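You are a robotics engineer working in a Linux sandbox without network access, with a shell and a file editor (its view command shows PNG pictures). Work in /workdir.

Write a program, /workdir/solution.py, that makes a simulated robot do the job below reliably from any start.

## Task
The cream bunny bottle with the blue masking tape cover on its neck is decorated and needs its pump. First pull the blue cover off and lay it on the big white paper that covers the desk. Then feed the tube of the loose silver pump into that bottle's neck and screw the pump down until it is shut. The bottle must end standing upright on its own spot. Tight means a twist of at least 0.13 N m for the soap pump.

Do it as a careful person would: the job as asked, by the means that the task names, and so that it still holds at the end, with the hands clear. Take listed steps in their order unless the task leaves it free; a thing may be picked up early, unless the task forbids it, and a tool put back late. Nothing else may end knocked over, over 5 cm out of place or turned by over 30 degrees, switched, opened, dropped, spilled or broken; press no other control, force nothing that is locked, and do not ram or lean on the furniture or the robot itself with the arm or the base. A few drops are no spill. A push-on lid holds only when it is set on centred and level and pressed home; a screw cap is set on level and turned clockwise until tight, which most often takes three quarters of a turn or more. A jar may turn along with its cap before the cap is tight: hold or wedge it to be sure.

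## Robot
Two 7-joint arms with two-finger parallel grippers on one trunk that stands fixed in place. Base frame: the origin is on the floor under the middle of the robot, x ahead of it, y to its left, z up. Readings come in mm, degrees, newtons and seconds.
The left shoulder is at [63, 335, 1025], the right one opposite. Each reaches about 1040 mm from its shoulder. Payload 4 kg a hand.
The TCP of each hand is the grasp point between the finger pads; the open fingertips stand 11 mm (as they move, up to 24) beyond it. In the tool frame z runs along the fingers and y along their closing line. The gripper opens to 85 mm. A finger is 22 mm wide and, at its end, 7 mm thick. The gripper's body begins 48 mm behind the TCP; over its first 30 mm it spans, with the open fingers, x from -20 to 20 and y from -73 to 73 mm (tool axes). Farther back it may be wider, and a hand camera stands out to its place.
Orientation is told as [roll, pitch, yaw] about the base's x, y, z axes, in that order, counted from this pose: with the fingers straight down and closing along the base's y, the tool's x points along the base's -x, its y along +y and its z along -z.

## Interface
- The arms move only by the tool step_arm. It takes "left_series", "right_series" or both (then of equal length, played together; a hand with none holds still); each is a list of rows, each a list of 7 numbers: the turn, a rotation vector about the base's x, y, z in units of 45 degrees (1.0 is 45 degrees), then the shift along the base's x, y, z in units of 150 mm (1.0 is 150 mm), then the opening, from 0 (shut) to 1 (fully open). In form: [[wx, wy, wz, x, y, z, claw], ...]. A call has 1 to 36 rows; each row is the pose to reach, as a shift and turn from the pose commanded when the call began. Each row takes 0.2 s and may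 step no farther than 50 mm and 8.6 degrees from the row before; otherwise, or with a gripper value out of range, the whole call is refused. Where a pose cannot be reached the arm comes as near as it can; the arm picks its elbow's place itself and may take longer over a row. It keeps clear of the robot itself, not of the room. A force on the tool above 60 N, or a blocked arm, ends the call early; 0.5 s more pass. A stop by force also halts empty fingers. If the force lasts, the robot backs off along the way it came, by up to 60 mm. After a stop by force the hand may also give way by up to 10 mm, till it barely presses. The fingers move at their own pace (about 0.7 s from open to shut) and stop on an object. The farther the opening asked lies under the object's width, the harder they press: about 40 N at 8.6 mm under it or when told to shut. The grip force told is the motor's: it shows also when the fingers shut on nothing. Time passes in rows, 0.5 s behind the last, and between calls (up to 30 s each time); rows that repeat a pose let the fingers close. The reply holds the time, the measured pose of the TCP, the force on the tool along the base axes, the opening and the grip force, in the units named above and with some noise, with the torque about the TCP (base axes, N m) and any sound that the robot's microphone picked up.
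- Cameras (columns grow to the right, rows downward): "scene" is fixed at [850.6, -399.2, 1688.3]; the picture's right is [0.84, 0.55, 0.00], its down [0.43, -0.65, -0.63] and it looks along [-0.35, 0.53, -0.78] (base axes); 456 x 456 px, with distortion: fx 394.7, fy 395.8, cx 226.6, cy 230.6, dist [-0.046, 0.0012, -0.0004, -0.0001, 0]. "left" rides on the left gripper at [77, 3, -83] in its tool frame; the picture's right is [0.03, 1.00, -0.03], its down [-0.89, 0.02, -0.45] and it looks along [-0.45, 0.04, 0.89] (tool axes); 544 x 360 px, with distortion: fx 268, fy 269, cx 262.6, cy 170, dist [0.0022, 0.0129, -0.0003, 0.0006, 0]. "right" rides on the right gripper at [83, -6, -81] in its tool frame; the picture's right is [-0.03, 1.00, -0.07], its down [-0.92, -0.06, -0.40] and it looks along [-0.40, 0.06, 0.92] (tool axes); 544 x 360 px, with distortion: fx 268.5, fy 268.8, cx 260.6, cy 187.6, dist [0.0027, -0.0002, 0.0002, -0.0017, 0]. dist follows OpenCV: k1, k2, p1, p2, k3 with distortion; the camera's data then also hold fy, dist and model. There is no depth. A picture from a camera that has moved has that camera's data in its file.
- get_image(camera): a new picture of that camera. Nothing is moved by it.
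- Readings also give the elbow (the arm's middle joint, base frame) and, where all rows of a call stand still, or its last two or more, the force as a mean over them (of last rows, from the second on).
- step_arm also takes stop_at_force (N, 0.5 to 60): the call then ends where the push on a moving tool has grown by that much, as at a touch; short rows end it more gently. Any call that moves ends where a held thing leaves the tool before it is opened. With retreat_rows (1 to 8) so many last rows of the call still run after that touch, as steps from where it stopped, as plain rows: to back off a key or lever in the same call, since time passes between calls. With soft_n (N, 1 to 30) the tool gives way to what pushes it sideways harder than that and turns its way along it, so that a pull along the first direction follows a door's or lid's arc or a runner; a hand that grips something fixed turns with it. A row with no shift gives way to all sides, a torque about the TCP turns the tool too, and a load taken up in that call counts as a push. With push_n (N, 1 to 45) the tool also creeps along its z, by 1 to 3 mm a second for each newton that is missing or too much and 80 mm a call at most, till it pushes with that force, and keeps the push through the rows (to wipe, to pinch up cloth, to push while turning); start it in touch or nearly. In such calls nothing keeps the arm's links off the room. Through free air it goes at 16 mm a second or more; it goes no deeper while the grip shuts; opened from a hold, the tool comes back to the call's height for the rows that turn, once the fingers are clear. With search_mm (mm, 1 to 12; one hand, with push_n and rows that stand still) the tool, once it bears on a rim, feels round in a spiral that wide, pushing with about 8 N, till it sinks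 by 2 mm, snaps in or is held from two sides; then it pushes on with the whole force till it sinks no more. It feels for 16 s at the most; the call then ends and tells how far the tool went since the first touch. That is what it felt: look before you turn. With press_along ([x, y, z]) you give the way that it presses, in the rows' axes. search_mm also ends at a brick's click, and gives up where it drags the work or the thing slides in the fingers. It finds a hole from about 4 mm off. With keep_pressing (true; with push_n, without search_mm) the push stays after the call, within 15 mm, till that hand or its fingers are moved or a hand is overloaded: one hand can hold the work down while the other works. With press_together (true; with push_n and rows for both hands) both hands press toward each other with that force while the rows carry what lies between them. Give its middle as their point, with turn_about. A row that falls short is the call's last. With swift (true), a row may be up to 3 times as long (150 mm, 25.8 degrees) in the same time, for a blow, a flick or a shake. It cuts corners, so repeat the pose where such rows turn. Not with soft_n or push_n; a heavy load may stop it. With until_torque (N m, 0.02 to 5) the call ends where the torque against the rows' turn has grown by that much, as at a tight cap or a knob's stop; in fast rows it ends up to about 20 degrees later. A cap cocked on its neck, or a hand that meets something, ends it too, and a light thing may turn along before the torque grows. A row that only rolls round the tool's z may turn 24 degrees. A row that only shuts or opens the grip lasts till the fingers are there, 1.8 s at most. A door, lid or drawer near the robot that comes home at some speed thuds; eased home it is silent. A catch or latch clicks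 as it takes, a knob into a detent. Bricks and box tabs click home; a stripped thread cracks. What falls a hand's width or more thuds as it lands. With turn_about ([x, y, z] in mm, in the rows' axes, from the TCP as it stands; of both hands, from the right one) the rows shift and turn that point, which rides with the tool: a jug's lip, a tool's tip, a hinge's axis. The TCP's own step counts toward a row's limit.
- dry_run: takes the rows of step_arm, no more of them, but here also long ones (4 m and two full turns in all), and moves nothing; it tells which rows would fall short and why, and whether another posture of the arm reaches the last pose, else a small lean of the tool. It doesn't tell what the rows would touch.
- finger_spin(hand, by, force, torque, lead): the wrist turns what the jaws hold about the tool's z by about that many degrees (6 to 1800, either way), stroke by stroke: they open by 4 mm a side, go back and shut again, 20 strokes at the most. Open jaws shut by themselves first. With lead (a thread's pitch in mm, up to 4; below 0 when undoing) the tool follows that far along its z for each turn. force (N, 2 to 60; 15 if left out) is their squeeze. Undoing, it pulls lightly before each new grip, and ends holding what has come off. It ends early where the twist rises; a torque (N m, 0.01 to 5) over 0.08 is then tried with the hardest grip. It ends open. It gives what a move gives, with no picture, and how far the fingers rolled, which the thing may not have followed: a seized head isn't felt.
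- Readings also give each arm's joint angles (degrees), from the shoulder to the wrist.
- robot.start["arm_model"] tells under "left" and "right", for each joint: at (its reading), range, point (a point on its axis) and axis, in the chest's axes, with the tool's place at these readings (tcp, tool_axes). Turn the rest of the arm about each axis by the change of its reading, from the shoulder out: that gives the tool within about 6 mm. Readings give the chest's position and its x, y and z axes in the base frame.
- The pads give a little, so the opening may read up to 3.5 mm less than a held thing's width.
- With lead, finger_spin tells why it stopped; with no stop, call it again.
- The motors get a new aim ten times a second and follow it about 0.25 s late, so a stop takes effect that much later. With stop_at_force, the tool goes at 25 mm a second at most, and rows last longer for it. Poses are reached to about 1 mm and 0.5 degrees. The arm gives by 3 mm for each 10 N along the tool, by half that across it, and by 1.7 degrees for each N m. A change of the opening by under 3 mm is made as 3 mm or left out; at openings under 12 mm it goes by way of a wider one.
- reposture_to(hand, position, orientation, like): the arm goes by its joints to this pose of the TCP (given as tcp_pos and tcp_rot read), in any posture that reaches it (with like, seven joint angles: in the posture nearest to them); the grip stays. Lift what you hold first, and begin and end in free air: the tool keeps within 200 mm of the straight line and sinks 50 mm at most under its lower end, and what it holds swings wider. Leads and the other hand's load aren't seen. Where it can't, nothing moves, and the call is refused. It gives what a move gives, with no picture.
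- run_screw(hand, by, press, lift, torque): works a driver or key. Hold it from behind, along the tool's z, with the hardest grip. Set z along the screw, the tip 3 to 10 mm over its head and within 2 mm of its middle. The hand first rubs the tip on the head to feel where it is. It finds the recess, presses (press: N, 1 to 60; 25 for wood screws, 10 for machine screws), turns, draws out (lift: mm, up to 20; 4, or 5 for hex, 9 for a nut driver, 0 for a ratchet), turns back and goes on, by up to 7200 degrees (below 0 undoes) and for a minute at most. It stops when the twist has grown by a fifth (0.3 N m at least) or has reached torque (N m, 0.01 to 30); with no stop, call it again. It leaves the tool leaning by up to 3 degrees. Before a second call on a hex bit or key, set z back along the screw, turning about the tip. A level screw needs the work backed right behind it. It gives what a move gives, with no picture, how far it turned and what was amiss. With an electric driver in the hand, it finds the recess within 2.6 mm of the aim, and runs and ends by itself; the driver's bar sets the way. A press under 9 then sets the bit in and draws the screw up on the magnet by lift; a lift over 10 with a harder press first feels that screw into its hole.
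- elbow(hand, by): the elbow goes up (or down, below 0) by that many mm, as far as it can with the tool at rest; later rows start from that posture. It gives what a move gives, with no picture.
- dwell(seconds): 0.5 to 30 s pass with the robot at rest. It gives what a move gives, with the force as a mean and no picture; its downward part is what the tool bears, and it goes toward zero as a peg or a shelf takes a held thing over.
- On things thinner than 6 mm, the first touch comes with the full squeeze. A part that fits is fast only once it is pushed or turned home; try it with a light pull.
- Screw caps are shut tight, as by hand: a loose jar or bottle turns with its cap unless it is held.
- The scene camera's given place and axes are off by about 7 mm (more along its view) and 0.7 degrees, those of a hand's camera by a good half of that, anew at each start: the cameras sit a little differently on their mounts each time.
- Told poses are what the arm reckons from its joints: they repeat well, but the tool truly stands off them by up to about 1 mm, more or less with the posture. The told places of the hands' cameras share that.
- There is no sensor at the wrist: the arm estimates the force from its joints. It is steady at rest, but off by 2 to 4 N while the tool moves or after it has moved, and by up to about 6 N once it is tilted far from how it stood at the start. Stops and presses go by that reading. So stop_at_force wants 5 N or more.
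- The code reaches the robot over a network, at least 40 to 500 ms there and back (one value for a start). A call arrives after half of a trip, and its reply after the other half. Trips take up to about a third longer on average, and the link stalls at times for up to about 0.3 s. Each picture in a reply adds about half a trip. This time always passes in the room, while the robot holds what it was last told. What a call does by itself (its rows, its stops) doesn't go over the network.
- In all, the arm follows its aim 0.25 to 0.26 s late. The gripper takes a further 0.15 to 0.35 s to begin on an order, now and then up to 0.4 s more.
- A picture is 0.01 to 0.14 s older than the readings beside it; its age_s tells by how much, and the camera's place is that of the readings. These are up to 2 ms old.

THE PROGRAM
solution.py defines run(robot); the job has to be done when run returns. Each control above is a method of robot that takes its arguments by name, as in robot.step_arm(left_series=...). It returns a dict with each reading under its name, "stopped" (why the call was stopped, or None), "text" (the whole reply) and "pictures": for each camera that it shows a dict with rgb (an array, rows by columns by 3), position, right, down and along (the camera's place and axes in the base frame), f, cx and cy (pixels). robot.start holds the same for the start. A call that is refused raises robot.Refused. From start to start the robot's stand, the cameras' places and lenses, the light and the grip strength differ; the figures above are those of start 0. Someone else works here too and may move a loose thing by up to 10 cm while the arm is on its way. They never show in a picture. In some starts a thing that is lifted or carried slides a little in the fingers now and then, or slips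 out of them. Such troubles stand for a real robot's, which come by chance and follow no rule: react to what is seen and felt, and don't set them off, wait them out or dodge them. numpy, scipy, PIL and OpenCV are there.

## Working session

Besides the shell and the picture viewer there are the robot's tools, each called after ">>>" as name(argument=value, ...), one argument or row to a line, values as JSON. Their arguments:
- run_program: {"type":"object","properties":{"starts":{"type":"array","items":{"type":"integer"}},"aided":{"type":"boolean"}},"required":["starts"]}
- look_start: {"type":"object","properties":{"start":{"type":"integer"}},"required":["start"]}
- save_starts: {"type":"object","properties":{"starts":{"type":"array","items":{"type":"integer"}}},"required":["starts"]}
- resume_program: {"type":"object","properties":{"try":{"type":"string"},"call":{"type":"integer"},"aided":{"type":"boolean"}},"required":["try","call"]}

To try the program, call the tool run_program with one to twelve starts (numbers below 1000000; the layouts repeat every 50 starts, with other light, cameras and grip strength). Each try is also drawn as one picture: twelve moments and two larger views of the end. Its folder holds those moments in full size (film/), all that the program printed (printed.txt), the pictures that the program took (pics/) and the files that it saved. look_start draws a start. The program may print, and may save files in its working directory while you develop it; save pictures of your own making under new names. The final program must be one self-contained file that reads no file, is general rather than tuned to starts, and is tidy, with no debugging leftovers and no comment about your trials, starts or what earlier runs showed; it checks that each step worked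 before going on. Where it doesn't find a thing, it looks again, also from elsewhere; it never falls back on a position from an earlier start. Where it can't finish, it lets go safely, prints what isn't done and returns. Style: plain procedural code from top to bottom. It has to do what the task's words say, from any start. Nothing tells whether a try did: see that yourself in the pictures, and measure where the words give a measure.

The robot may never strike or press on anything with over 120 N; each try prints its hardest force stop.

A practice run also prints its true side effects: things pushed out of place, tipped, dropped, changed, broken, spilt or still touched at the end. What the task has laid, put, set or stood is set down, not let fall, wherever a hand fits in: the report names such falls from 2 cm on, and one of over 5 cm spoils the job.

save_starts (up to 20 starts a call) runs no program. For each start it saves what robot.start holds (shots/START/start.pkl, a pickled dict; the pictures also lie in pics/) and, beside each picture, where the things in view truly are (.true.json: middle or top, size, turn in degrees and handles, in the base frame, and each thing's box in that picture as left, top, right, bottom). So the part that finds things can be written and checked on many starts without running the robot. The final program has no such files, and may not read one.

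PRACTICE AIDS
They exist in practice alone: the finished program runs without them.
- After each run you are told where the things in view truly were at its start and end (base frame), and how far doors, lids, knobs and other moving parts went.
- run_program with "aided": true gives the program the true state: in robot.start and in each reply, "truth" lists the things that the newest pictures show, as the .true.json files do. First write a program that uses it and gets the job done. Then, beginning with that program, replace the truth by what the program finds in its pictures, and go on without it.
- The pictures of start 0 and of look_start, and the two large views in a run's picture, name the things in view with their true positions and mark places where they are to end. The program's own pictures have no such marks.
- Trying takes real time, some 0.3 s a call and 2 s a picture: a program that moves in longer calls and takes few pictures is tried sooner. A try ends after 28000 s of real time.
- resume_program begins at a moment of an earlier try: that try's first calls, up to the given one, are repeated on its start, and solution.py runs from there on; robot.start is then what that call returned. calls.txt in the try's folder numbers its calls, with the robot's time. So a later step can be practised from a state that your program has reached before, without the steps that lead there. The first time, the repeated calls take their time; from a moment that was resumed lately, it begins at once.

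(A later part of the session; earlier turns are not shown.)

```bash
cd /workdir && sed -n 1,520p solution.py
```

```text
"""Uncover the bunny bottle, lay the cover on the paper and screw the pump in.

The left hand steadies the bottle by its foot; the right hand does the work.
Lengths are in mm and angles in degrees, in the base frame unless said otherwise.
The shapes of the things are given for a bottle 145 mm tall and are scaled to the
size that is measured.
"""
import contextlib
import itertools
import warnings

import cv2
import numpy as np
from scipy import ndimage
from scipy.optimize import least_squares
from scipy.spatial.transform import Rotation

HANDS = ("left", "right")
SIDES = (("left", 1), ("right", -1))
UP = np.array([0.0, 0.0, 1.0])
FINGERS_DOWN = np.diag([-1.0, 1.0, -1.0])
WRIST = 310          # from the wrist to the TCP
REACH = 722          # from the shoulder to the wrist, with the elbow still a little bent
FREE_AIR = 330       # above the desk, clear of all that stands on it
SIDE_PITCH = 20      # of the right hand at the upright collar
COLLAR_BITE = 3      # the pads take the collar this far above its middle

FOOT_WIDTH = 62.5
NECK_TOP = 145
COVER_MIDDLE = 139
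COVER_WIDTH = 31
COLLAR_WIDTH = 32
COLLAR_SHUT = 138.5  # height of the collar's middle when screwed down
TUBE_LENGTH = 121    # from the collar's middle
THREAD_LEAD = 3.8
SPOUT_REACH = 57     # from the pump's axis
COVER_GRIP = 15      # N; the empty cover is frail
TIGHT = 0.35         # N m; the 0.13 asked for, and a margin for the readings


# ---------------------------------------------------------------- geometry

def unit(v):
    v = np.asarray(v, float)
    return v / np.maximum(np.linalg.norm(v, axis=-1, keepdims=True), 1e-9)


def turn(vector):
    return Rotation.from_rotvec(vector, degrees=True).as_matrix()


def level(azimuth):
    a = np.radians(azimuth)
    return np.stack([np.cos(a), np.sin(a), 0 * a], -1)


def bearing(v):
    return float(np.degrees(np.arctan2(v[1], v[0])))


def wrapped(angle):
    return (angle + 180) % 360 - 180


def attitude(azimuth, pitch, camera_up=True):
    """Tool axes with the fingers toward azimuth, pitched down, closing level."""
    z = level(azimuth) * np.cos(np.radians(pitch)) - UP * np.sin(np.radians(pitch))
    y = level(azimuth + (-90 if camera_up else 90))
    return np.column_stack([np.cross(y, z), y, z])


# ---------------------------------------------------------------- pictures

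def make_view(camera, picture, tool=None):
    """An undistorted picture, with a mask of what the open fingers leave visible."""
    lens = np.array([[picture["f"], 0, picture["cx"]],
                     [0, picture.get("fy", picture["f"]), picture["cy"]], [0, 0, 1.0]])
    size = picture["rgb"].shape[1::-1]
    distortion = np.array(picture.get("dist", [0] * 5), float)
    maps = cv2.initUndistortRectifyMap(lens, distortion, None, lens, size, cv2.CV_32FC1)
    rgb = cv2.remap(np.asarray(picture["rgb"], np.uint8), *maps, cv2.INTER_CUBIC,
                    borderMode=cv2.BORDER_REPLICATE)
    view = {"camera": camera, "rgb": rgb, "lens": lens,
            "eye": np.array(picture["position"], float),
            "axes": np.column_stack([picture[k] for k in ("right", "down", "along")]),
            "visible": np.ones(rgb.shape[:2], np.uint8)}
    if tool is not None:
        for side, box in itertools.product((-1, 1), (((-13, 13), (40, 58), (-30, 14)),
                                                     ((-22, 22), (30, 78), (-60, -22)),
                                                     ((-30, 30), (0, 78), (-70, -45)))):
            corners = np.array(list(itertools.product(*box))) * [1, side, 1]
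            outline = project(view, corners @ tool[1].T + tool[0]).astype(np.int32)
            cv2.fillConvexPoly(view["visible"], cv2.convexHull(outline), 0)
    return view


def corrected(view, mounts):
    """The view with the error of its camera's mount taken out."""
    error = mounts[view["camera"]]
    return dict(view, eye=view["eye"] + view["axes"] @ error[:3], axes=view["axes"] @ turn(error[3:]))


def project(view, points):
    q = (points - view["eye"]) @ (view["axes"] @ view["lens"].T)
    return q[..., :2] / np.maximum(q[..., 2:], 1.0)


def rays(view, pixels):
    pixels = np.asarray(pixels, float)
    q = np.concatenate([pixels, np.ones_like(pixels[..., :1])], -1)
    return unit(q @ (view["axes"] @ np.linalg.inv(view["lens"])).T)


def meeting_point(eyes, directions):
    across = np.eye(3) - directions[:, :, None] * directions[:, None, :]
    return np.linalg.lstsq(across.sum(0), np.einsum("nij,nj->i", across, eyes), rcond=None)[0]


def ray_gaps(a, b, pixels_a, pixels_b):
    """How far matched rays of two views miss each other, in pixels."""
    ra, rb, base = rays(a, pixels_a), rays(b, pixels_b), unit(b["eye"] - a["eye"])
    na, nb = np.cross(base, ra), np.cross(base, rb)
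    return a["lens"][0, 0] * (na * rb).sum(1) / np.sqrt((na ** 2 + nb ** 2).sum(1) + 1e-6)


def calibrate(views):
    """Mount errors (shift, turn) of the cameras that make matched features agree."""
    sift = cv2.SIFT_create(1200, contrastThreshold=0.015, enable_precise_upscale=True)
    features = [sift.detectAndCompute(cv2.cvtColor(v["rgb"], cv2.COLOR_RGB2GRAY), v["visible"])
                for v in views]
    pairs = []
    for i, j in itertools.combinations(range(len(views)), 2):
        (spots_i, looks_i), (spots_j, looks_j) = features[i], features[j]
        if min(len(spots_i), len(spots_j)) < 8 or np.linalg.norm(views[i]["eye"] - views[j]["eye"]) < 60:
            continue
        good = [m for m, other in cv2.BFMatcher().knnMatch(looks_i, looks_j, 2)
                if m.distance < 0.75 * other.distance and spots_i[m.queryIdx].size < 12]
        if len(good) >= 8:
            a = np.array([spots_i[m.queryIdx].pt for m in good])
            b = np.array([spots_j[m.trainIdx].pt for m in good])
            keep = np.abs(ray_gaps(views[i], views[j], a, b)) < 8
            pairs.append((i, j, a[keep], b[keep]))
    cameras = HANDS + ("scene",)
    spread = np.outer([1, 1, 2], [2.5, 2.5, 3.5, 0.3, 0.3, 0.3]).ravel()

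    def misfit(x):
        mounts = dict(zip(cameras, (x * spread).reshape(3, 6)))
        moved = [corrected(v, mounts) for v in views]
        return np.concatenate([ray_gaps(moved[i], moved[j], a, b) for i, j, a, b in pairs] + [0.2 * x] * 8)

    x = np.zeros(18)
    for tolerance in (2.0, 0.5):
        x = least_squares(misfit, x, loss="cauchy", f_scale=tolerance, max_nfev=15).x
    return dict(zip(cameras, (x * spread).reshape(3, 6)))


# ---------------------------------------------------------------- the blue cover

def blue_blobs(view):
    """Rays to the whole patches of tape blue in a view, with their widths in radians."""
    hsv = cv2.cvtColor(cv2.GaussianBlur(view["rgb"], (0, 0), 0.7), cv2.COLOR_RGB2HSV)
    mask = cv2.inRange(hsv, (96, 105, 45), (116, 255, 255))
    count, labels, boxes, _ = cv2.connectedComponentsWithStats(mask)
    blobs = []
    for k in range(1, count):
        left, top, width, height, area = boxes[k]
        whole = left > 0 and top > 0 and left + width < mask.shape[1] and top + height < mask.shape[0]
        if whole and area > 40 and area > 0.3 * max(width, height) ** 2:
            bundle = rays(view, np.argwhere(labels == k)[:, ::-1])
            solid = (bundle @ view["axes"][:, 2]) ** 3 / view["lens"][0, 0] ** 2
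            blobs.append((unit(solid @ bundle), 2 * np.sqrt(solid.sum() / np.pi)))
    return blobs


def find_cover(views, needed=2, slack=1):
    """The middle of the blue thing of the cover's size that most views agree on, or None."""
    seen = [(v["eye"], ray, width) for v in views for ray, width in blue_blobs(v)]
    if len(seen) < needed:
        return None
    eyes, directions, widths = (np.array(column) for column in zip(*seen))
    best = np.zeros(len(seen), bool)
    for pair in map(list, itertools.combinations(range(len(seen)), 2)):
        if directions[pair[0]] @ directions[pair[1]] < 0.985:
            offsets = meeting_point(eyes[pair], directions[pair]) - eyes
            ranges = (offsets * directions).sum(1)
            misses = np.linalg.norm(np.cross(offsets, directions), axis=1)
            agree = (misses < slack * (2 + 0.006 * ranges)) & (np.abs(widths * ranges - 33) < 8)
            if agree.sum() > best.sum():
                best = agree
    return meeting_point(eyes[best], directions[best]) if best.sum() >= needed else None


def cover_at_height(view, expected):
    """The cover's middle from one view, given its height; the one nearest to where it is expected."""
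    found = []
    for ray, width in blue_blobs(view):
        distance = (expected[2] - view["eye"][2]) / min(ray[2], -0.05)
        if abs(width * distance - 33) < 9:
            found.append(view["eye"] + distance * ray)
    return min(found, key=lambda place: np.linalg.norm(place - expected), default=None)


# ---------------------------------------------------------------- the desk and what stands on it

def from_above(view, image, corner, cell, shape):
    """The image laid onto a level grid (rows along x, columns along y); NaN where unseen."""
    steps = np.column_stack([[0, cell, 0], [cell, 0, 0], corner - view["eye"]])
    return cv2.warpPerspective(image, view["lens"] @ view["axes"].T @ steps, shape[::-1],
                               flags=cv2.INTER_LINEAR | cv2.WARP_INVERSE_MAP, borderValue=[np.nan] * 4)


def tones(view, blur=0.8):
    """Log brightness, redness and greenness of a view; NaN behind the fingers."""
    logs = np.log(cv2.GaussianBlur(view["rgb"].astype(np.float32), (0, 0), blur) + 20)
    image = logs @ np.float32([[1 / 3, 1, -1], [1 / 3, 0, 2], [1 / 3, -1, -1]])
    image[view["visible"] == 0] = np.nan
    return image


def find_desk_height(views, cover):
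    """The height at which the grain of the desk lines up best in all views."""
    images = [tones(v)[..., 0].copy() for v in views]
    heights = cover[2] - np.arange(115.0, 175.0)
    scores = []
    for z in heights:
        total, own = 0, 0
        for view, image in zip(views, images):
            flat = from_above(view, image, np.array([cover[0] - 330, cover[1] - 450, z]), 2, (170, 380))
            slope = np.nan_to_num(np.dstack([cv2.Sobel(flat, -1, 1, 0), cv2.Sobel(flat, -1, 0, 1)]))
            slope /= np.sqrt((slope ** 2).sum(2, keepdims=True) + 0.01)
            total, own = total + slope, own + (slope ** 2).sum()
        scores.append((total ** 2).sum() - own)
    k = int(np.clip(np.argmax(scores), 1, len(scores) - 2))
    before, peak, after = scores[k - 1:k + 2]
    return heights[k] - np.clip((after - before) / (4 * peak - 2 * before - 2 * after), -1, 1)


def middle(stack):
    """The median along the first axis, leaving out NaN."""
    known = np.isfinite(stack).sum(0, keepdims=True)
    return np.take_along_axis(np.sort(stack, 0), known // 2, 0)[0]


def match_exposures(views, corner, cell, shape):
    """The views' tones, shifted to agree on wood and on paper, and their common plan."""
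    images = [tones(v, 1.2) for v in views]
    flats = np.array([from_above(v, image, corner, cell, shape) for v, image in zip(views, images)])
    for _ in range(2):
        plan = middle(flats)
        divide = np.nanpercentile(plan[..., 0], [10, 90]).mean()
        for flat, image in zip(flats, images):
            wood = (plan[..., 0] < divide) & (flat[..., 0] < divide)
            paper = (plan[..., 0] > divide) & (flat[..., 0] > divide)
            if min(wood.sum(), paper.sum()) > 50:
                dark, light = np.median(flat[wood, 0]), np.median(flat[paper, 0])
                low, high = np.median((plan - flat)[wood], 0), np.median((plan - flat)[paper], 0)
                for each in (flat, image):
                    each += low + (high - low) * np.clip((each[..., :1] - dark) / (light - dark), 0, 1)
    return images, middle(flats)


def paper_depths(lightness, offsets):
    """How far inside the sheet's edges each cell lies; offsets count from a point on the sheet."""
    def edge(outward, strip):
        strip = strip & (outward > 0)
        gains = np.cumsum(np.bincount(outward[strip].astype(int), lightness[strip]))
        return np.argmax(gains) - outward

    sheets = []
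    for angle in range(-25, 26):
        ahead, aside = offsets @ level(angle), offsets @ level(angle + 90)
        band = (ahead > 0) & (ahead < 250)
        sheets.append(np.minimum.reduce([edge(-ahead, np.abs(aside) < 280), edge(aside, band), edge(-aside, band)]))
    return max(sheets, key=lambda depths: lightness[depths > 0].sum())


def map_desk(views, foot):
    """A plan of the desk round the bottle's foot: heights of things, and the bare paper."""
    corner, cell, shape = foot - [460, 600, 0], 4, (190, 290)
    places = corner + cell * np.dstack([*np.indices(shape), np.zeros(shape)])
    images, plan = match_exposures(views, corner, cell, shape)
    divide = np.nanpercentile(plan[..., 0], [10, 90]).mean()
    lightness = np.nan_to_num(np.sign(plan[..., 0] - divide) - 0.5)
    depths = paper_depths(lightness, places - foot)

    bare = plan.copy()
    for ground, tolerance in ((depths > 6, 0.35), (depths < -6, 0.45)):
        usual = np.nanmedian(plan[ground], 0)
        odd = ground & (np.linalg.norm((plan - usual) * [1, 0.6, 1.5], axis=2) > tolerance)
        patches, _ = ndimage.label(odd)
        floor = np.isin(patches, patches[:8])
        bare[odd & ~floor] = usual
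    layers = []
    for view, image in zip(views, images):
        steps = np.column_stack([[0, cell, 0], [cell, 0, 0], corner - view["eye"]])
        expected = cv2.warpPerspective(bare, view["lens"] @ view["axes"].T @ steps, image.shape[1::-1],
                                       borderValue=[np.nan] * 4)
        surprise = np.nan_to_num(np.linalg.norm(image - expected, axis=2), nan=0.1).clip(0, 0.5)
        layers.append(np.dstack([image, surprise + 0 * image[..., 0]]))

    # A point is filled where the views agree on it better than they agree with the bare desk.
    heights, dark_heights, standing = np.zeros((3, *shape), np.float32)
    for height in range(10, 275, 8):
        stack = np.array([from_above(v, layer, corner + height * UP, cell, shape) for v, layer in zip(views, layers)])
        count, tone = np.isfinite(stack[..., 0]).sum(0), middle(stack[..., :3])
        scatter = np.nansum(np.linalg.norm(stack[..., :3] - tone, axis=3).clip(0, 0.5), 0)
        evidence = np.nansum(stack[..., 3], 0) / np.maximum(count, 6) - scatter / np.maximum(count - 1, 1)
        filled = ndimage.gaussian_filter(evidence, 1) > 0.11
        heights[filled] = height
        dark_heights[filled & (tone[..., 0] < divide)] = height
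        standing += filled & (height < 30)
    # Pale points are easily taken for the paper; they count only over a broad foot.
    broad = ndimage.binary_dilation(ndimage.binary_opening(standing, iterations=4), iterations=3)
    heights = np.where(broad | (heights < 45), heights, dark_heights)
    # Flat tops come out with a cone on them, which no view can see behind.
    flattened = cv2.morphologyEx(heights, cv2.MORPH_OPEN, cv2.getStructuringElement(cv2.MORPH_ELLIPSE, (13, 13)))
    heights = np.where((flattened > 80) & (heights < flattened + 50), flattened, heights)

    shade = np.nan_to_num(plan)
    marks = np.linalg.norm(cv2.GaussianBlur(shade, (0, 0), 1) - cv2.GaussianBlur(shade, (0, 0), 2.5), axis=2) > 0.02
    room = cell * ndimage.distance_transform_edt(~((marks & (depths > 30)) | (heights > 0)))
    return {"corner": corner, "cell": cell, "places": places, "heights": heights,
            "room": np.minimum(room, depths), "paper": depths}


# ---------------------------------------------------------------- fitting shapes to edges

# Rods (from, to, radius). The pump counts from the middle of its collar, with its
# spout along x and its head up z; the bottle counts from the middle of its mouth.
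COLLAR = [((0, 0, -7.5), (0, 0, 7.5), 15.4)]
HEAD = [((0, 0, 7.5), (0, 0, 14), 6.3), ((0, 0, 14), (0, 0, 30), 3.5),
        ((0, 0, 30), (0, 0, 37), 10), ((0, 0, 37), (0, 0, 42), 10.8)]
SPOUT = [((10, 0, 37), (48, 0, 37), 2.8)]
TUBE = [((0, 0, -22), (0, 0, -7.5), 4.8), ((0, 0, -121), (0, 0, -22), 2.25)]
PUMP = COLLAR + HEAD + SPOUT + TUBE
NECK = [((0, 0, -16), (0, 0, 0), 12.5), ((0, 0, -0.1), (0, 0, 0), 9.5)]


def edge_field(view):
    """Edge strength (0 to 1) times the cosine and sine of twice the edge's normal angle."""
    if "edges" not in view:
        image = tones(view, 0.7) * np.float32([1, 0.6, 0.4])
        gx, gy = cv2.Sobel(image, -1, 1, 0), cv2.Sobel(image, -1, 0, 1)
        field = np.dstack([(gx * gx - gy * gy).sum(2), (2 * gx * gy).sum(2)])
        view["edges"] = np.nan_to_num(field / ((gx * gx + gy * gy).sum(2, keepdims=True) + 0.06))
    return view["edges"]


def outline(rods, eye):
    """Points and tangents of the sides and rims of rods that an eye can see."""
    points, tangents = [], []
    for start, end, radius in rods:
        axis, length = unit(end - start), np.linalg.norm(end - start)
        side = np.cross(axis, eye - start)
        front, sine = unit(np.cross(side, axis)), min(1.0, radius / np.linalg.norm(side))
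        for sign in (-1, 1):
            line = np.linspace(start, end, int(length / 1.5) + 2)[1:-1]
            points.append(line + radius * (sine * front + sign * np.sqrt(1 - sine ** 2) * unit(side)))
            tangents.append(np.tile(axis, (len(line), 1)))
        if radius > 6:
            spokes = level(np.linspace(0, 360, int(4 * radius), endpoint=False)) @ [front, unit(side), axis]
            points += [start + radius * spokes, end + radius * spokes]
            tangents += [np.cross(axis, spokes)] * 2
    points, tangents = np.vstack(points), np.vstack(tangents)
    sight = points[:, None] + unit(eye - points)[:, None] * np.geomspace(1, 130, 30)[:, None]
    clear = np.ones(len(points), bool)
    for start, end, radius in rods:
        along = (sight - start) @ unit(end - start)
        within = ((sight - start) ** 2).sum(2) - along ** 2 < (radius - 0.15) ** 2
        clear &= ~(within & (along > 0) & (along < np.linalg.norm(end - start))).any(1)
    return points[clear], tangents[clear]


def edge_support(views, rods, size, place, axes, changes=np.zeros((1, 6)), blur=0.3):
    """How well the pictures show the outline, for each small change (shift, turn) of its pose."""
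    rods = [(np.multiply(a, size), np.multiply(b, size), radius * size) for a, b, radius in rods]
    total, count = np.zeros(len(changes)), 0
    for view in views:
        points, tangents = (each @ axes.T for each in outline(rods, (view["eye"] - place) @ axes))
        pixels = project(view, place + points)
        shown = ndimage.map_coordinates(view["visible"], pixels.T[::-1], order=0) > 0
        if shown.any():
            du, dv = unit(project(view, place + points + tangents) - pixels)[shown].T
            moved = place + changes[:, None, :3] + points[shown] @ turn(-changes[:, 3:])
            softness = max(0.6, blur * view["lens"][0, 0] / np.linalg.norm(place - view["eye"]))
            found = cv2.remap(cv2.GaussianBlur(edge_field(view), (0, 0), softness),
                              project(view, moved).astype(np.float32), None, cv2.INTER_LINEAR)
            total += found[..., 0] @ (dv * dv - du * du) - found[..., 1] @ (2 * du * dv)
        count += max(shown.sum(), 0.5 * len(shown), 1)
    return total / count


def fit_shape(views, rods, size, place, axes, shifts=(), turns=()):
    """The pose, within about the given shifts and turns, that the pictures support best."""
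    freedoms = np.array([[*s, 0, 0, 0] for s in shifts] + [[0, 0, 0, *t] for t in turns], float)
    random = np.random.default_rng(0)
    state, spread = np.zeros(len(freedoms)), np.eye(len(freedoms))
    for blur in np.geomspace(2.0, 0.3, 10):
        steps = random.multivariate_normal(0 * state, spread, 500)
        merit = edge_support(views, rods, size, place, axes, steps @ freedoms, blur)
        best = steps[np.argsort(merit - 0.003 * ((state + steps) ** 2).sum(1))[-30:]]
        step, spread = best[-10:].mean(0), 0.2 * spread + np.atleast_2d(np.cov(best.T))
        state, place, axes = state + step, place + (step @ freedoms)[:3], turn((step @ freedoms)[3:]) @ axes
    return place, axes, edge_support(views, rods, size, place, axes)[0]


def lying_axes(azimuth, side, slope=0.02):
    """Axes of the pump lying with its tube toward azimuth and its spout to the left (1) or right (-1)."""
    z = unit(slope * UP - level(azimuth))
    y = unit(np.cross(z, level(azimuth + 90 * side) - 0.2 * UP))
    return np.column_stack([np.cross(y, z), y, z])


def fit_lying_pump(views, size, place, axes, slack):
    """The lying pump's pose, and how sure it is that all its parts are there."""
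    place, axes, _ = fit_shape(views, PUMP, size, place, axes, slack * np.eye(3)[:2], [slack * UP])
    parts = [edge_support(views, part, size, place, axes)[0] for part in (COLLAR, HEAD, SPOUT, TUBE)]
    return place, axes, float(np.prod(np.maximum(parts, 0.02)) ** 0.25)


def find_lying_pump(views, size, centre, span):
    """Search the desk within span of centre for the pump's outline, in every direction."""
    cell, count = 2.0, int(span)
    corner = centre + [-span, -span, 15.3 * size]
    field, seen = 0, 0
    for view in views:
        flat = from_above(view, tones(view), corner, cell, (count, count)) * np.float32([1, 0.6, 0.4])
        gx, gy = cv2.Sobel(flat, -1, 0, 1), cv2.Sobel(flat, -1, 1, 0)
        edges = ((gx + 1j * gy) ** 2).sum(2) * (1 / ((gx * gx + gy * gy).sum(2) + 0.15))
        field, seen = field + np.nan_to_num(edges), seen + np.isfinite(edges)
    padded = (count + 80, count + 80)
    spectrum = np.fft.fft2(field / np.maximum(seen, 0.4 * len(views)), padded)
    best, poses = np.zeros((count, count)), np.zeros((count, count, 2))
    for azimuth, side in itertools.product(range(0, 360, 5), (-1, 1)):
        axes, match = lying_axes(azimuth, side), 1
        for part in (COLLAR + HEAD, SPOUT, TUBE):
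            rods = [(np.multiply(a, size), np.multiply(b, size), radius * size) for a, b, radius in part]
            points, tangents = (each @ axes.T for each in outline(rods, 500 * UP @ axes))
            stencil = np.zeros(padded, complex)
            np.add.at(stencil, tuple(np.rint(-points.T[:2] / cell).astype(int)), -(tangents @ [1, -1j, 0]) ** 2)
            response = np.fft.ifft2(spectrum * np.fft.fft2(stencil)).real[:count, :count]
            match = match * np.maximum(response / len(points), 0.02)
        poses[match > best] = azimuth, side
        best = np.maximum(best, match)
    peaks = np.argwhere(best == ndimage.maximum_filter(best, 9))
    peaks = peaks[np.argsort(-best[tuple(peaks.T)])[:4]]
    # The pump rests on its collar and either on the end of its tube or on its head.
    fits = [fit_lying_pump(views, size, corner + [i * cell, j * cell, 0], lying_axes(*poses[i, j], slope), 2.5)
            for (i, j), slope in itertools.product(peaks, (0.02, -0.14))]
    return max(fits, key=lambda fit: fit[2])


# ---------------------------------------------------------------- moving the arms

def require(condition, trouble):
    if not condition:
        raise RuntimeError(trouble)


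def pose(job, hand):
    turned = Rotation.from_euler("xyz", job["now"][hand + "_tcp_rot"], degrees=True).as_matrix()
    return np.array(job["now"][hand + "_tcp_pos"], float), turned @ FINGERS_DOWN


def gap(job, hand):
    return job["now"][hand + "_finger_gap"]


def look(job, camera):
    reply = job["robot"].get_image(camera=camera)
    view = make_view(camera, reply["pictures"][camera], pose(job, camera) if camera in HANDS else None)
    return corrected(view, job["mounts"]) if "mounts" in job else view


def follow(job, paths, **options):
    """Lead hands through lists of poses; gives the reason if they were stopped."""
    origins = {hand: pose(job, hand) for hand in paths}
    for first in range(0, max(map(len, paths.values())), 36):
        series = {}
        for hand, path in paths.items():
            place, axes = origins[hand]
            series[hand + "_series"] = [
                np.r_[Rotation.from_matrix(a @ axes.T).as_rotvec(degrees=True) / 45, (p - place) / 150,
                      job["opening"][hand] / 85].tolist() for p, a in path[first:first + 36]]
            origins[hand] = path[:first + 36][-1]
        job["now"] = job["robot"].step_arm(**series, **options)
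        if job["now"]["stopped"]:
            return job["now"]["stopped"]
    return None


def glide(job, goals, pace=40, **options):
    """Move hands straight to their poses, by at most pace a row."""
    legs, rows = {}, 1
    for hand, (place, axes) in goals.items():
        here, held = pose(job, hand)
        shift, swing = place - here, Rotation.from_matrix(axes @ held.T).as_rotvec(degrees=True)
        legs[hand] = here, held, shift, swing
        rows = max(rows, int(np.ceil(max(np.linalg.norm(shift), 5.5 * np.linalg.norm(swing)) / pace)))
    shares = np.arange(1, rows + 1) / rows
    return follow(job, {hand: [(here + k * shift, turn(k * swing) @ held) for k in shares]
                        for hand, (here, held, shift, swing) in legs.items()}, **options)


def move(job, hand, place, axes=None, **options):
    return glide(job, {hand: (place, pose(job, hand)[1] if axes is None else axes)}, **options)


def nudge(job, hand, shift, **options):
    return move(job, hand, pose(job, hand)[0] + shift, **options)


def arrive(job, hand, place, axes=None, within=2, **options):
    """Move through free air, and insist on getting there."""
    for _ in range(2):
        stopped = move(job, hand, place, axes, **options)
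        if np.linalg.norm(pose(job, hand)[0] - place) < within:
            return
        require(not stopped, f"the {hand} hand was {stopped}")
    require(np.linalg.norm(pose(job, hand)[0] - place) < within + 3, f"the {hand} hand cannot reach its place")
```

```bash
cd /workdir && sed -n 520,950p solution.py
```

```text
    require(np.linalg.norm(pose(job, hand)[0] - place) < within + 3, f"the {hand} hand cannot reach its place")


def grip(job, hand, opening):
    job["opening"][hand] = opening
    follow(job, {hand: [pose(job, hand)] * 3})
    return gap(job, hand)


def pinch(job, opening, force):
    """Shut on a frail thing little by little, till the grip has about this force; gives its width, or 0."""
    for tolerance in np.linspace(1, 5, 30):
        grip(job, "right", opening + 5)
        width = grip(job, "right", opening)
        missing = force - job["now"]["right_gripper_force"]
        if abs(missing) < tolerance:
            return width
        opening = max(14, opening - np.clip(missing / 9, -1.2, 1.2))
    return 0


def holding(job, hand):
    return job["now"][hand + "_gripper_force"] > 4 and gap(job, hand) > 3


def release(job, hand):
    """Open by degrees, so that no finger drags the thing along."""
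    if holding(job, hand):
        for _ in range(2):
            grip(job, hand, min(85, gap(job, hand) + 4))
    grip(job, hand, 85 if hand == "left" else 55)


def chain(job, hand, joints):
    """Tool places and axes, and the joints' points and axes, for rows of joint angles."""
    model = job["model"][hand]
    turned, shift = np.tile(np.eye(3), (len(joints), 1, 1)), job["chest"]
    points, axles = [], []
    for point, axle, angles in zip(np.array(model["point"]), unit(model["axis"]), (joints - model["at"]).T):
        points.append(turned @ point + shift)
        axles.append(turned @ axle)
        turned = turned @ turn(angles[:, None] * axle)
        shift = points[-1] - turned @ point
    return (turned @ model["tcp"] + shift, turned @ np.transpose(model["tool_axes"]),
            np.stack(points, 1), np.stack(axles, 1))


def solve_joints(job, hand, place, axes, joints):
    """Joint angles for a pose from rows of guesses, the third joint kept; and their misfits."""
    joints = np.array(joints, float)
    for _ in range(40):
        places, turned, points, axles = chain(job, hand, joints)
        error = np.hstack([(place - places) / 300, Rotation.from_matrix(axes @ turned.transpose(0, 2, 1)).as_rotvec()])
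        rates = np.concatenate([np.cross(axles, places[:, None] - points) / 300, axles], 2)
        rates[:, 2] = 0
        step = (rates @ np.linalg.solve(rates.transpose(0, 2, 1) @ rates + 1e-3 * np.eye(6), error[..., None]))[..., 0]
        joints += np.degrees(step / np.maximum(1, np.abs(step).max(1, keepdims=True) / 0.4))
    return (joints + 180) % 360 - 180, np.linalg.norm(error, axis=1)


def best_posture(job, hand, place, axes):
    """Joint angles with the elbow up, the wrist untwisted and room to every limit."""
    guesses = list(itertools.product([10], [20], [0, -15, 15, -30, 30], [90], [-70, 0, 70], [-50, 50], [-150, 0, 150]))
    joints, misfit = solve_joints(job, hand, place, axes, guesses)
    low, high = np.transpose(job["model"][hand]["range"])
    margin = np.minimum(joints - low, high - joints).min(1)
    return joints[np.argmin(1e4 * misfit + 20 * np.maximum(0, 8 - margin) + np.abs(joints) @ [0.5, 0, 2, 0, 0.5, 0, 0])]


def overreach(job, hand, place, axes, reach=REACH):
    """The level shift by which a pose lies beyond the arm's reach."""
    arm = place - WRIST * axes[:, 2] - job["chest"] - job["model"][hand]["point"][1]
    flat = arm * [1, 1, 0]
    return unit(flat) * max(0, np.linalg.norm(flat) - np.sqrt(max(reach ** 2 - arm[2] ** 2, 0)))


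def raised(job, hand, place, axes, height, reach=REACH):
    place = place + max(0, height - place[2]) * UP
    return place - overreach(job, hand, place, axes, reach)


def swing_over(job, hand, place, axes, height):
    """Go by the joints, at the given height, to above a pose, in the posture that suits it."""
    posture = best_posture(job, hand, place, axes)
    for stride, reach in ((70, REACH - 25), (40, REACH - 60), (25, REACH - 100)):
        now = np.array(job["now"][hand + "_joint angles"])
        goal = solve_joints(job, hand, raised(job, hand, place, axes, height, reach), axes, [posture])[0][0]
        stages = np.linspace(now, goal, int(np.abs(goal - now).max() / stride) + 2)[1:]
        try:
            for joints, spot, turned in zip(stages, *chain(job, hand, stages)[:2]):
                job["now"] = job["robot"].reposture_to(
                    hand=hand, position=raised(job, hand, spot, turned, height, reach).tolist(), like=joints.tolist(),
                    orientation=Rotation.from_matrix(turned @ FINGERS_DOWN).as_euler("xyz", degrees=True).tolist())
                require(not job["now"]["stopped"], f"the {hand} hand was {job['now']['stopped']}")
            return
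        except job["robot"].Refused:
            move(job, hand, raised(job, hand, *pose(job, hand), height, reach - 40))
    arrive(job, hand, raised(job, hand, place, axes, height), axes)


def rise(job, hand, load=0):
    """Lift the hand, and what hangs from it by load, above everything on the desk."""
    for height, reach in ((190, REACH), (FREE_AIR + load, REACH - 30)):
        if pose(job, hand)[0][2] < job["foot"][2] + height - 5:
            move(job, hand, raised(job, hand, *pose(job, hand), job["foot"][2] + height, reach))


def travel(job, hand, place, axes, load=0):
    rise(job, hand, load)
    swing_over(job, hand, place, axes, job["foot"][2] + FREE_AIR + load)
    arrive(job, hand, place, axes)


def let_go(job, hand):
    """Open the hand, draw it back along its fingers and lift it."""
    release(job, hand)
    if pose(job, hand)[0][2] < job["foot"][2] + 220:
        nudge(job, hand, -55 * pose(job, hand)[1][:, 2], pace=12)
    rise(job, hand)


# ---------------------------------------------------------------- looking round and finding room

# Balls (x, y, z, radius) in the tool frame that fill a hand, its camera and the wrist.
HAND_BALLS = np.array(
    [(x, side * y, z, radius) for side in (-1, 1)
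     for x, y, z, radius in ((0, 36, -10, 13), (0, 48, -45, 20), (0, 45, -75, 22), (0, 25, -310, 50),
                             (-38, 20, -104, 18), (-38, 20, -122, 18), (62, 20, -168, 28))]
    + [(0, 0, -z, 47) for z in range(105, 340, 30)] + [(88, 0, -102, 30)], float)


def first_look(job):
    """Raise the hands and turn their cameras about till the blue cover is seen; gives its rough place."""
    height = job["chest"][2] + 215
    glide(job, {hand: (raised(job, hand, *pose(job, hand), height), pose(job, hand)[1]) for hand in HANDS})
    glide(job, {hand: (np.array([450, side * 200, height]), attitude(0, 75, False)) for hand, side in SIDES})
    views = [look(job, hand) for hand in HANDS]
    for ahead, aside, azimuth in ((560, 280, 0), (620, 170, 0), (560, 280, -35), (560, 280, 35)):
        for hand, side in SIDES:
            swing_over(job, hand, np.array([ahead, side * aside, height]), attitude(azimuth - 18 * side, 38), height)
        views += [look(job, camera) for camera in HANDS + ("scene",)]
        cover = find_cover(views, needed=3, slack=3)
        if cover is not None:
            return cover, views
    raise RuntimeError("no bottle with a blue cover is to be seen")


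def look_round(job, centre, sides=SIDES):
    """Views from the hands as they circle high above a point."""
    views = []
    for back, aside, up, azimuth, pitch in ((220, 140, 315, 30, 55), (380, 170, 350, 8, 32), (360, 450, 340, 40, 30),
                                            (230, 330, 320, 5, 55), (130, 450, 280, 60, 32), (80, 240, 260, 45, 45)):
        for hand, side in sides:
            if gap(job, hand) < 80:
                grip(job, hand, 85)
            place = centre + [-back, side * aside - 60, up]
            swing_over(job, hand, place, attitude(-side * azimuth, pitch), place[2])
            views.append(look(job, hand))
    return views


def on_bottle(job, height):
    """The point of the bottle's axis at a height given for the standard size."""
    return job["foot"] + height * job["size"] * UP


def survey(job):
    """Look at the desk from many sides; find the bottle, the pump and the free room."""
    if "mounts" in job:
        views = look_round(job, on_bottle(job, COVER_MIDDLE)) + [look(job, "scene")]
    else:
        cover, views = first_look(job)
        views += look_round(job, cover)
        job["mounts"] = calibrate(views)
        views = [corrected(view, job["mounts"]) for view in views]
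    cover = find_cover(views, needed=3)
    require(cover is not None, "the views of the blue cover do not agree")
    job["foot"] = np.array([cover[0], cover[1], find_desk_height(views, cover)])
    job["size"] = (cover[2] - job["foot"][2]) / COVER_MIDDLE
    job["desk"] = map_desk(views, job["foot"])
    job["space"] = free_space(job)
    job["pump"] = job["pump home"] = find_lying_pump(views, job["size"], job["foot"] - [80, 80, 0], 320)[:2]


def search(job, find, name):
    """Look round for a thing that has gone astray; the left hand leaves the bottle if it is in the way."""
    for _ in range(2):
        sides = SIDES[1:] if holding(job, "left") else SIDES
        place = find(look_round(job, on_bottle(job, COVER_MIDDLE), sides) + [look(job, "scene")])
        if holding(job, "left") and (place is None or place[1] > job["foot"][1] - 60):
            let_go(job, "left")
        if place is not None:
            return place
    raise RuntimeError(f"the {name} is nowhere to be seen")


def free_space(job):
    """Distances to the nearest standing thing, the bottle aside, on a grid above the desk."""
    desk = job["desk"]
    heights = np.where(np.linalg.norm(desk["places"] - job["foot"], axis=2) > 70, desk["heights"], 0)
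    levels = np.arange(0, 360, desk["cell"])
    return desk["cell"] * ndimage.distance_transform_edt(np.maximum(levels, 35) > heights[..., None])


def crowding(job, hand, poses, mind_bottle=False):
    """A cost that grows as the hand, in these poses, nears other things or the end of its reach."""
    balls = np.array([place + HAND_BALLS[:, :3] @ axes.T for place, axes in poses])
    cells = (balls - job["desk"]["corner"]) / job["desk"]["cell"]
    clear = ndimage.map_coordinates(job["space"], np.moveaxis(cells, -1, 0), order=1, cval=200)
    if mind_bottle:
        offsets = balls - job["foot"]
        beside = np.linalg.norm(offsets[..., :2], axis=2) - 42 * job["size"]
        clear = np.minimum(clear, np.maximum(beside, offsets[..., 2] - NECK_TOP * job["size"]))
    lack = max(0, 30 - (clear - HAND_BALLS[:, 3]).min())
    return 0.1 * lack ** 2 + 30 * max(np.linalg.norm(overreach(job, hand, *each)) for each in poses)


def way_in(job, hand, place, axes, back):
    """Poses along the way down from free air and then along the fingers to a place."""
    hover = place - back * axes[:, 2]
    above = raised(job, hand, hover, axes, job["foot"][2] + FREE_AIR)
    return [(spot, axes) for spot in (*np.linspace(above, hover, 5), *np.linspace(hover, place, 4))]


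# ---------------------------------------------------------------- the bottle and its cover

def cover_near(job, camera, expected, within):
    """The cover's middle if a new picture shows it about where it is expected, else None."""
    seen = cover_at_height(look(job, camera), expected)
    return seen if seen is not None and np.linalg.norm(seen - expected) < within else None


def bottle_grasp(job, shunned):
    """The left hand's pose at the bottle's foot, from the side that has room and clear above flat things."""
    choices = []
    for azimuth in range(-114, -15, 2):
        place, axes = on_bottle(job, 21) - 12.5 * level(azimuth), attitude(azimuth, 27)
        cost = (crowding(job, "left", way_in(job, "left", place, axes, 45)) + 0.02 * (azimuth + 80) ** 2
                + sum(100 * (abs(azimuth - other) < 20) for other in shunned))
        choices.append((cost, place, axes))
    return min(choices, key=lambda choice: choice[0])[1:]


def settle_bottle(job, crept=0):
    """Loosen the left grip so that the bottle stands flat, grip it where it has crept to, and slide it back."""
    place, axes = job["left grasp"]
    for _ in range(2):
        grip(job, "left", gap(job, "left") + 4)
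    move(job, "left", place + crept, axes, pace=2, stop_at_force=12)
    require(abs(grip(job, "left", 0) - FOOT_WIDTH * job["size"]) < 7, "the bottle has left the hand")
    move(job, "left", place, axes, pace=2, stop_at_force=15)


def shut_on_bottle(job):
    """Shut the left hand on the foot, and again a little lower if that wedges the bottle out; true if it holds."""
    cover = on_bottle(job, COVER_MIDDLE)
    before = cover_near(job, "right", cover, 20)
    if abs(grip(job, "left", 0) - FOOT_WIDTH * job["size"]) > 7:
        return False
    after = cover_near(job, "right", cover, 20)
    if before is not None and after is not None and np.linalg.norm(after - before) > 3:
        job["left grasp"] = job["left grasp"][0] - UP, job["left grasp"][1]
        settle_bottle(job, after - before)
    return True


def hold_bottle(job):
    """Take the bottle by its foot with the left hand, while the right one watches that it stays put."""
    if holding(job, "left"):
        if job["mouth"] is None:
            settle_bottle(job)
        return
    shunned = []
    for _ in range(4):
        place, axes = job["left grasp"] = bottle_grasp(job, shunned)
        job["left azimuth"], job["mouth"] = bearing(axes[:, 2]), None
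        hover = place - 45 * axes[:, 2]
        travel(job, "left", raised(job, "left", hover, axes, job["foot"][2] + 190), axes)
        for goal in (raised(job, "left", hover, axes, job["foot"][2] + 115), hover, place, place):
            if job["covered"] and cover_near(job, "right", on_bottle(job, COVER_MIDDLE), 6) is None:
                break
            move(job, "left", goal, axes, pace=10, stop_at_force=12)
            if np.linalg.norm(pose(job, "left")[0] - goal) > 6:
                shunned.append(job["left azimuth"])
                break
        else:
            if shut_on_bottle(job):
                return
        let_go(job, "left")
        if job["covered"]:
            survey(job)
    raise RuntimeError("the left hand gets no hold of the bottle")


def cover_grasp(job, cover, azimuth, pitch):
    axes = attitude(azimuth, pitch)
    return cover + 5.5 * job["size"] * UP - 16 * axes[:, 2], axes


def choose_spot(job, pitch):
    """Cost, place and hand azimuth for setting the cover on bare paper, away from the bottle and the pump."""
    desk, (collar, pump_axes) = job["desk"], job["pump"]
    places, room = desk["places"][::3, ::3].reshape(-1, 3), desk["room"][::3, ::3].ravel()
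    pump = collar + np.outer(np.linspace(-125, 45, 12) * job["size"], pump_axes[:, 2])
    to_pump = np.linalg.norm(places[:, None] - pump, axis=2).min(1)
    to_bottle = np.linalg.norm(places - job["foot"], axis=1)
    costs = (2 * np.maximum(0, 45 - room) + 2 * np.maximum(0, 65 - to_pump) + 0.1 * to_bottle
             + 2 * np.maximum(0, 50 - desk["paper"][::3, ::3].ravel()))
    usable = (room > 12) & (to_bottle > 90) & ((places - job["foot"]) @ level(job["left azimuth"]) > 0)
    choices = []
    for spot, cost in zip(places[usable] + 10 * job["size"] * UP, costs[usable]):
        for azimuth in range(-15, 61, 15):
            poses = [cover_grasp(job, spot + k * UP, azimuth, pitch) for k in (0, 60)]
            choices.append((cost + crowding(job, "right", poses, True) + 0.1 * abs(azimuth - 25), spot, azimuth))
    require(choices, "the paper has no free spot for the cover")
    return min(choices, key=lambda choice: choice[0])


def ease_off(job):
    """Draw the gripped cover up, gently at first and harder only where it stalls; true once it is free."""
    bottom, asked, lead, farthest = pose(job, "right")[0][2], 0, 5, 0
    for _ in range(150):
        risen = pose(job, "right")[0][2] - bottom
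        if risen > 36 or not holding(job, "right"):
            return risen > 36
        if risen < farthest + 0.1:
            lead = min(lead + 0.15, 14)
        farthest = max(farthest, risen)
        step = np.clip(risen + lead - asked, 0, 6)
        asked += step
        if nudge(job, "right", step * UP, pace=1.5):
            asked = pose(job, "right")[0][2] - bottom
    nudge(job, "right", (pose(job, "right")[0][2] - bottom - asked) * UP, pace=1.5)
    return False


def pull_cover(job):
    """Pull the cover straight up off the neck; gives the hand's pitch."""
    hold_bottle(job)
    cover, choices = on_bottle(job, COVER_MIDDLE), []
    for pitch in (35, 45):
        spot_cost = choose_spot(job, pitch)[0]
        for azimuth in np.arange(job["left azimuth"] + 75, 91, 5):
            place, axes = cover_grasp(job, cover, azimuth, pitch)
            cost = crowding(job, "right", way_in(job, "right", place, axes, 60) + [(place + 45 * UP, axes)])
            choices.append((cost + spot_cost + 0.3 * abs(azimuth - 35) - 0.5 * pitch, azimuth, pitch))
    _, azimuth, pitch = min(choices)
    place, axes = cover_grasp(job, cover, azimuth, pitch)
    job["opening"]["right"] = 60
    travel(job, "right", place - 60 * axes[:, 2], axes)
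    seen = cover_near(job, "right", cover, 20)
    job["covered"] = seen is not None
    require(job["covered"], "the cover is not on the neck")
    arrive(job, "right", place + np.clip(seen - cover, -3, 3), axes, pace=15)
    width = COVER_WIDTH * job["size"]
    require(abs(pinch(job, width, job["pinch"]) - width) < 5, "the fingers missed the cover")
    job["pinch"] = min(job["pinch"] + 1, COVER_GRIP + 2)
    require(ease_off(job), "the cover did not come off in the fingers")
    job["covered"] = False
    return pitch


def pick_cover_up(job):
    """Find the cover where it has fallen and take it again; gives the hand's pitch, None if it is out of reach."""
    cover = job["cover"] = search(job, lambda views: find_cover(views, slack=1.5), "cover")
    cost, azimuth, pitch = min(
        (crowding(job, "right", way_in(job, "right", *cover_grasp(job, cover, azimuth, pitch), 70), True)
         + 0.1 * abs(azimuth - 25) + abs(pitch - 45), azimuth, pitch)
        for azimuth, pitch in itertools.product(range(-60, 121, 10), (30, 35, 45, 55)))
    if cost > 150:
        return None
    place, axes = cover_grasp(job, cover, azimuth, pitch)
    job["opening"]["right"] = 60
    travel(job, "right", place - 70 * axes[:, 2], axes)
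    cover = cover_near(job, "right", cover, 20)
    require(cover is not None, "the cover has moved on")
    arrive(job, "right", *cover_grasp(job, cover, azimuth, pitch), within=5, pace=10, stop_at_force=12)
    require(pinch(job, 1.25 * COVER_WIDTH * job["size"], COVER_GRIP - 5), "the fingers missed the cover")
    require(ease_off(job), "the cover slipped out of the fingers")
    return pitch


def on_paper(job, place):
    cell = (place - job["desk"]["corner"])[:2, None] / job["desk"]["cell"]
    return place[2] < job["foot"][2] + 25 and ndimage.map_coordinates(job["desk"]["paper"], cell, order=1)[0] > 10


def set_down(job, name):
    """Lower what the right hand holds onto its resting place, and leave it there."""
    place, axes = job["rest"]
    for height in (60, 16):
        arrive(job, "right", place + height * UP, axes, pace=20)
        require(holding(job, "right"), f"the {name} slipped out of the fingers")
    move(job, "right", place - 12 * UP, axes, pace=1.5, stop_at_force=7)
    require(holding(job, "right"), f"the {name} slipped out of the fingers")
    release(job, "right")
    job["rest"] = None
    nudge(job, "right", 50 * UP, pace=15)


def move_cover(job):
    """Take the cover, from the neck or from where it fell, and lay it on the paper."""
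    pitch = pull_cover(job) if job["covered"] else pick_cover_up(job)
    if pitch is None:
        require(on_paper(job, job["cover"]), "the cover has fallen out of reach")
        print("The cover has fallen onto the paper, out of reach, and is left there.")
        return
    _, spot, azimuth = choose_spot(job, pitch)
    here = pose(job, "right")[0]
    place, axes = job["rest"] = cover_grasp(job, spot, azimuth, pitch)
    above = raised(job, "right", place, axes, here[2])
    if crowding(job, "right", [(each, axes) for each in np.linspace(here, above, 6)], here[2] < spot[2] + 100) > 10:
        travel(job, "right", place + 60 * UP, axes)
    else:
        arrive(job, "right", above, axes, pace=25)
    set_down(job, "cover")
    seen = cover_near(job, "right", spot, 40)
    require(seen is not None and on_paper(job, seen), "the cover did not stay on the paper")
    job["cover"] = seen


def check_cover(job):
    """See that the cover still lies on the paper, and lay it there again if not."""
    rise(job, "right")
    swing_over(job, "right", job["cover"] - 200 * level(45), attitude(45, 45), job["foot"][2] + FREE_AIR)
    seen = cover_near(job, "right", job["cover"], 120)
    if seen is None or not on_paper(job, seen):
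        move_cover(job)


# ---------------------------------------------------------------- setting the pump in
```

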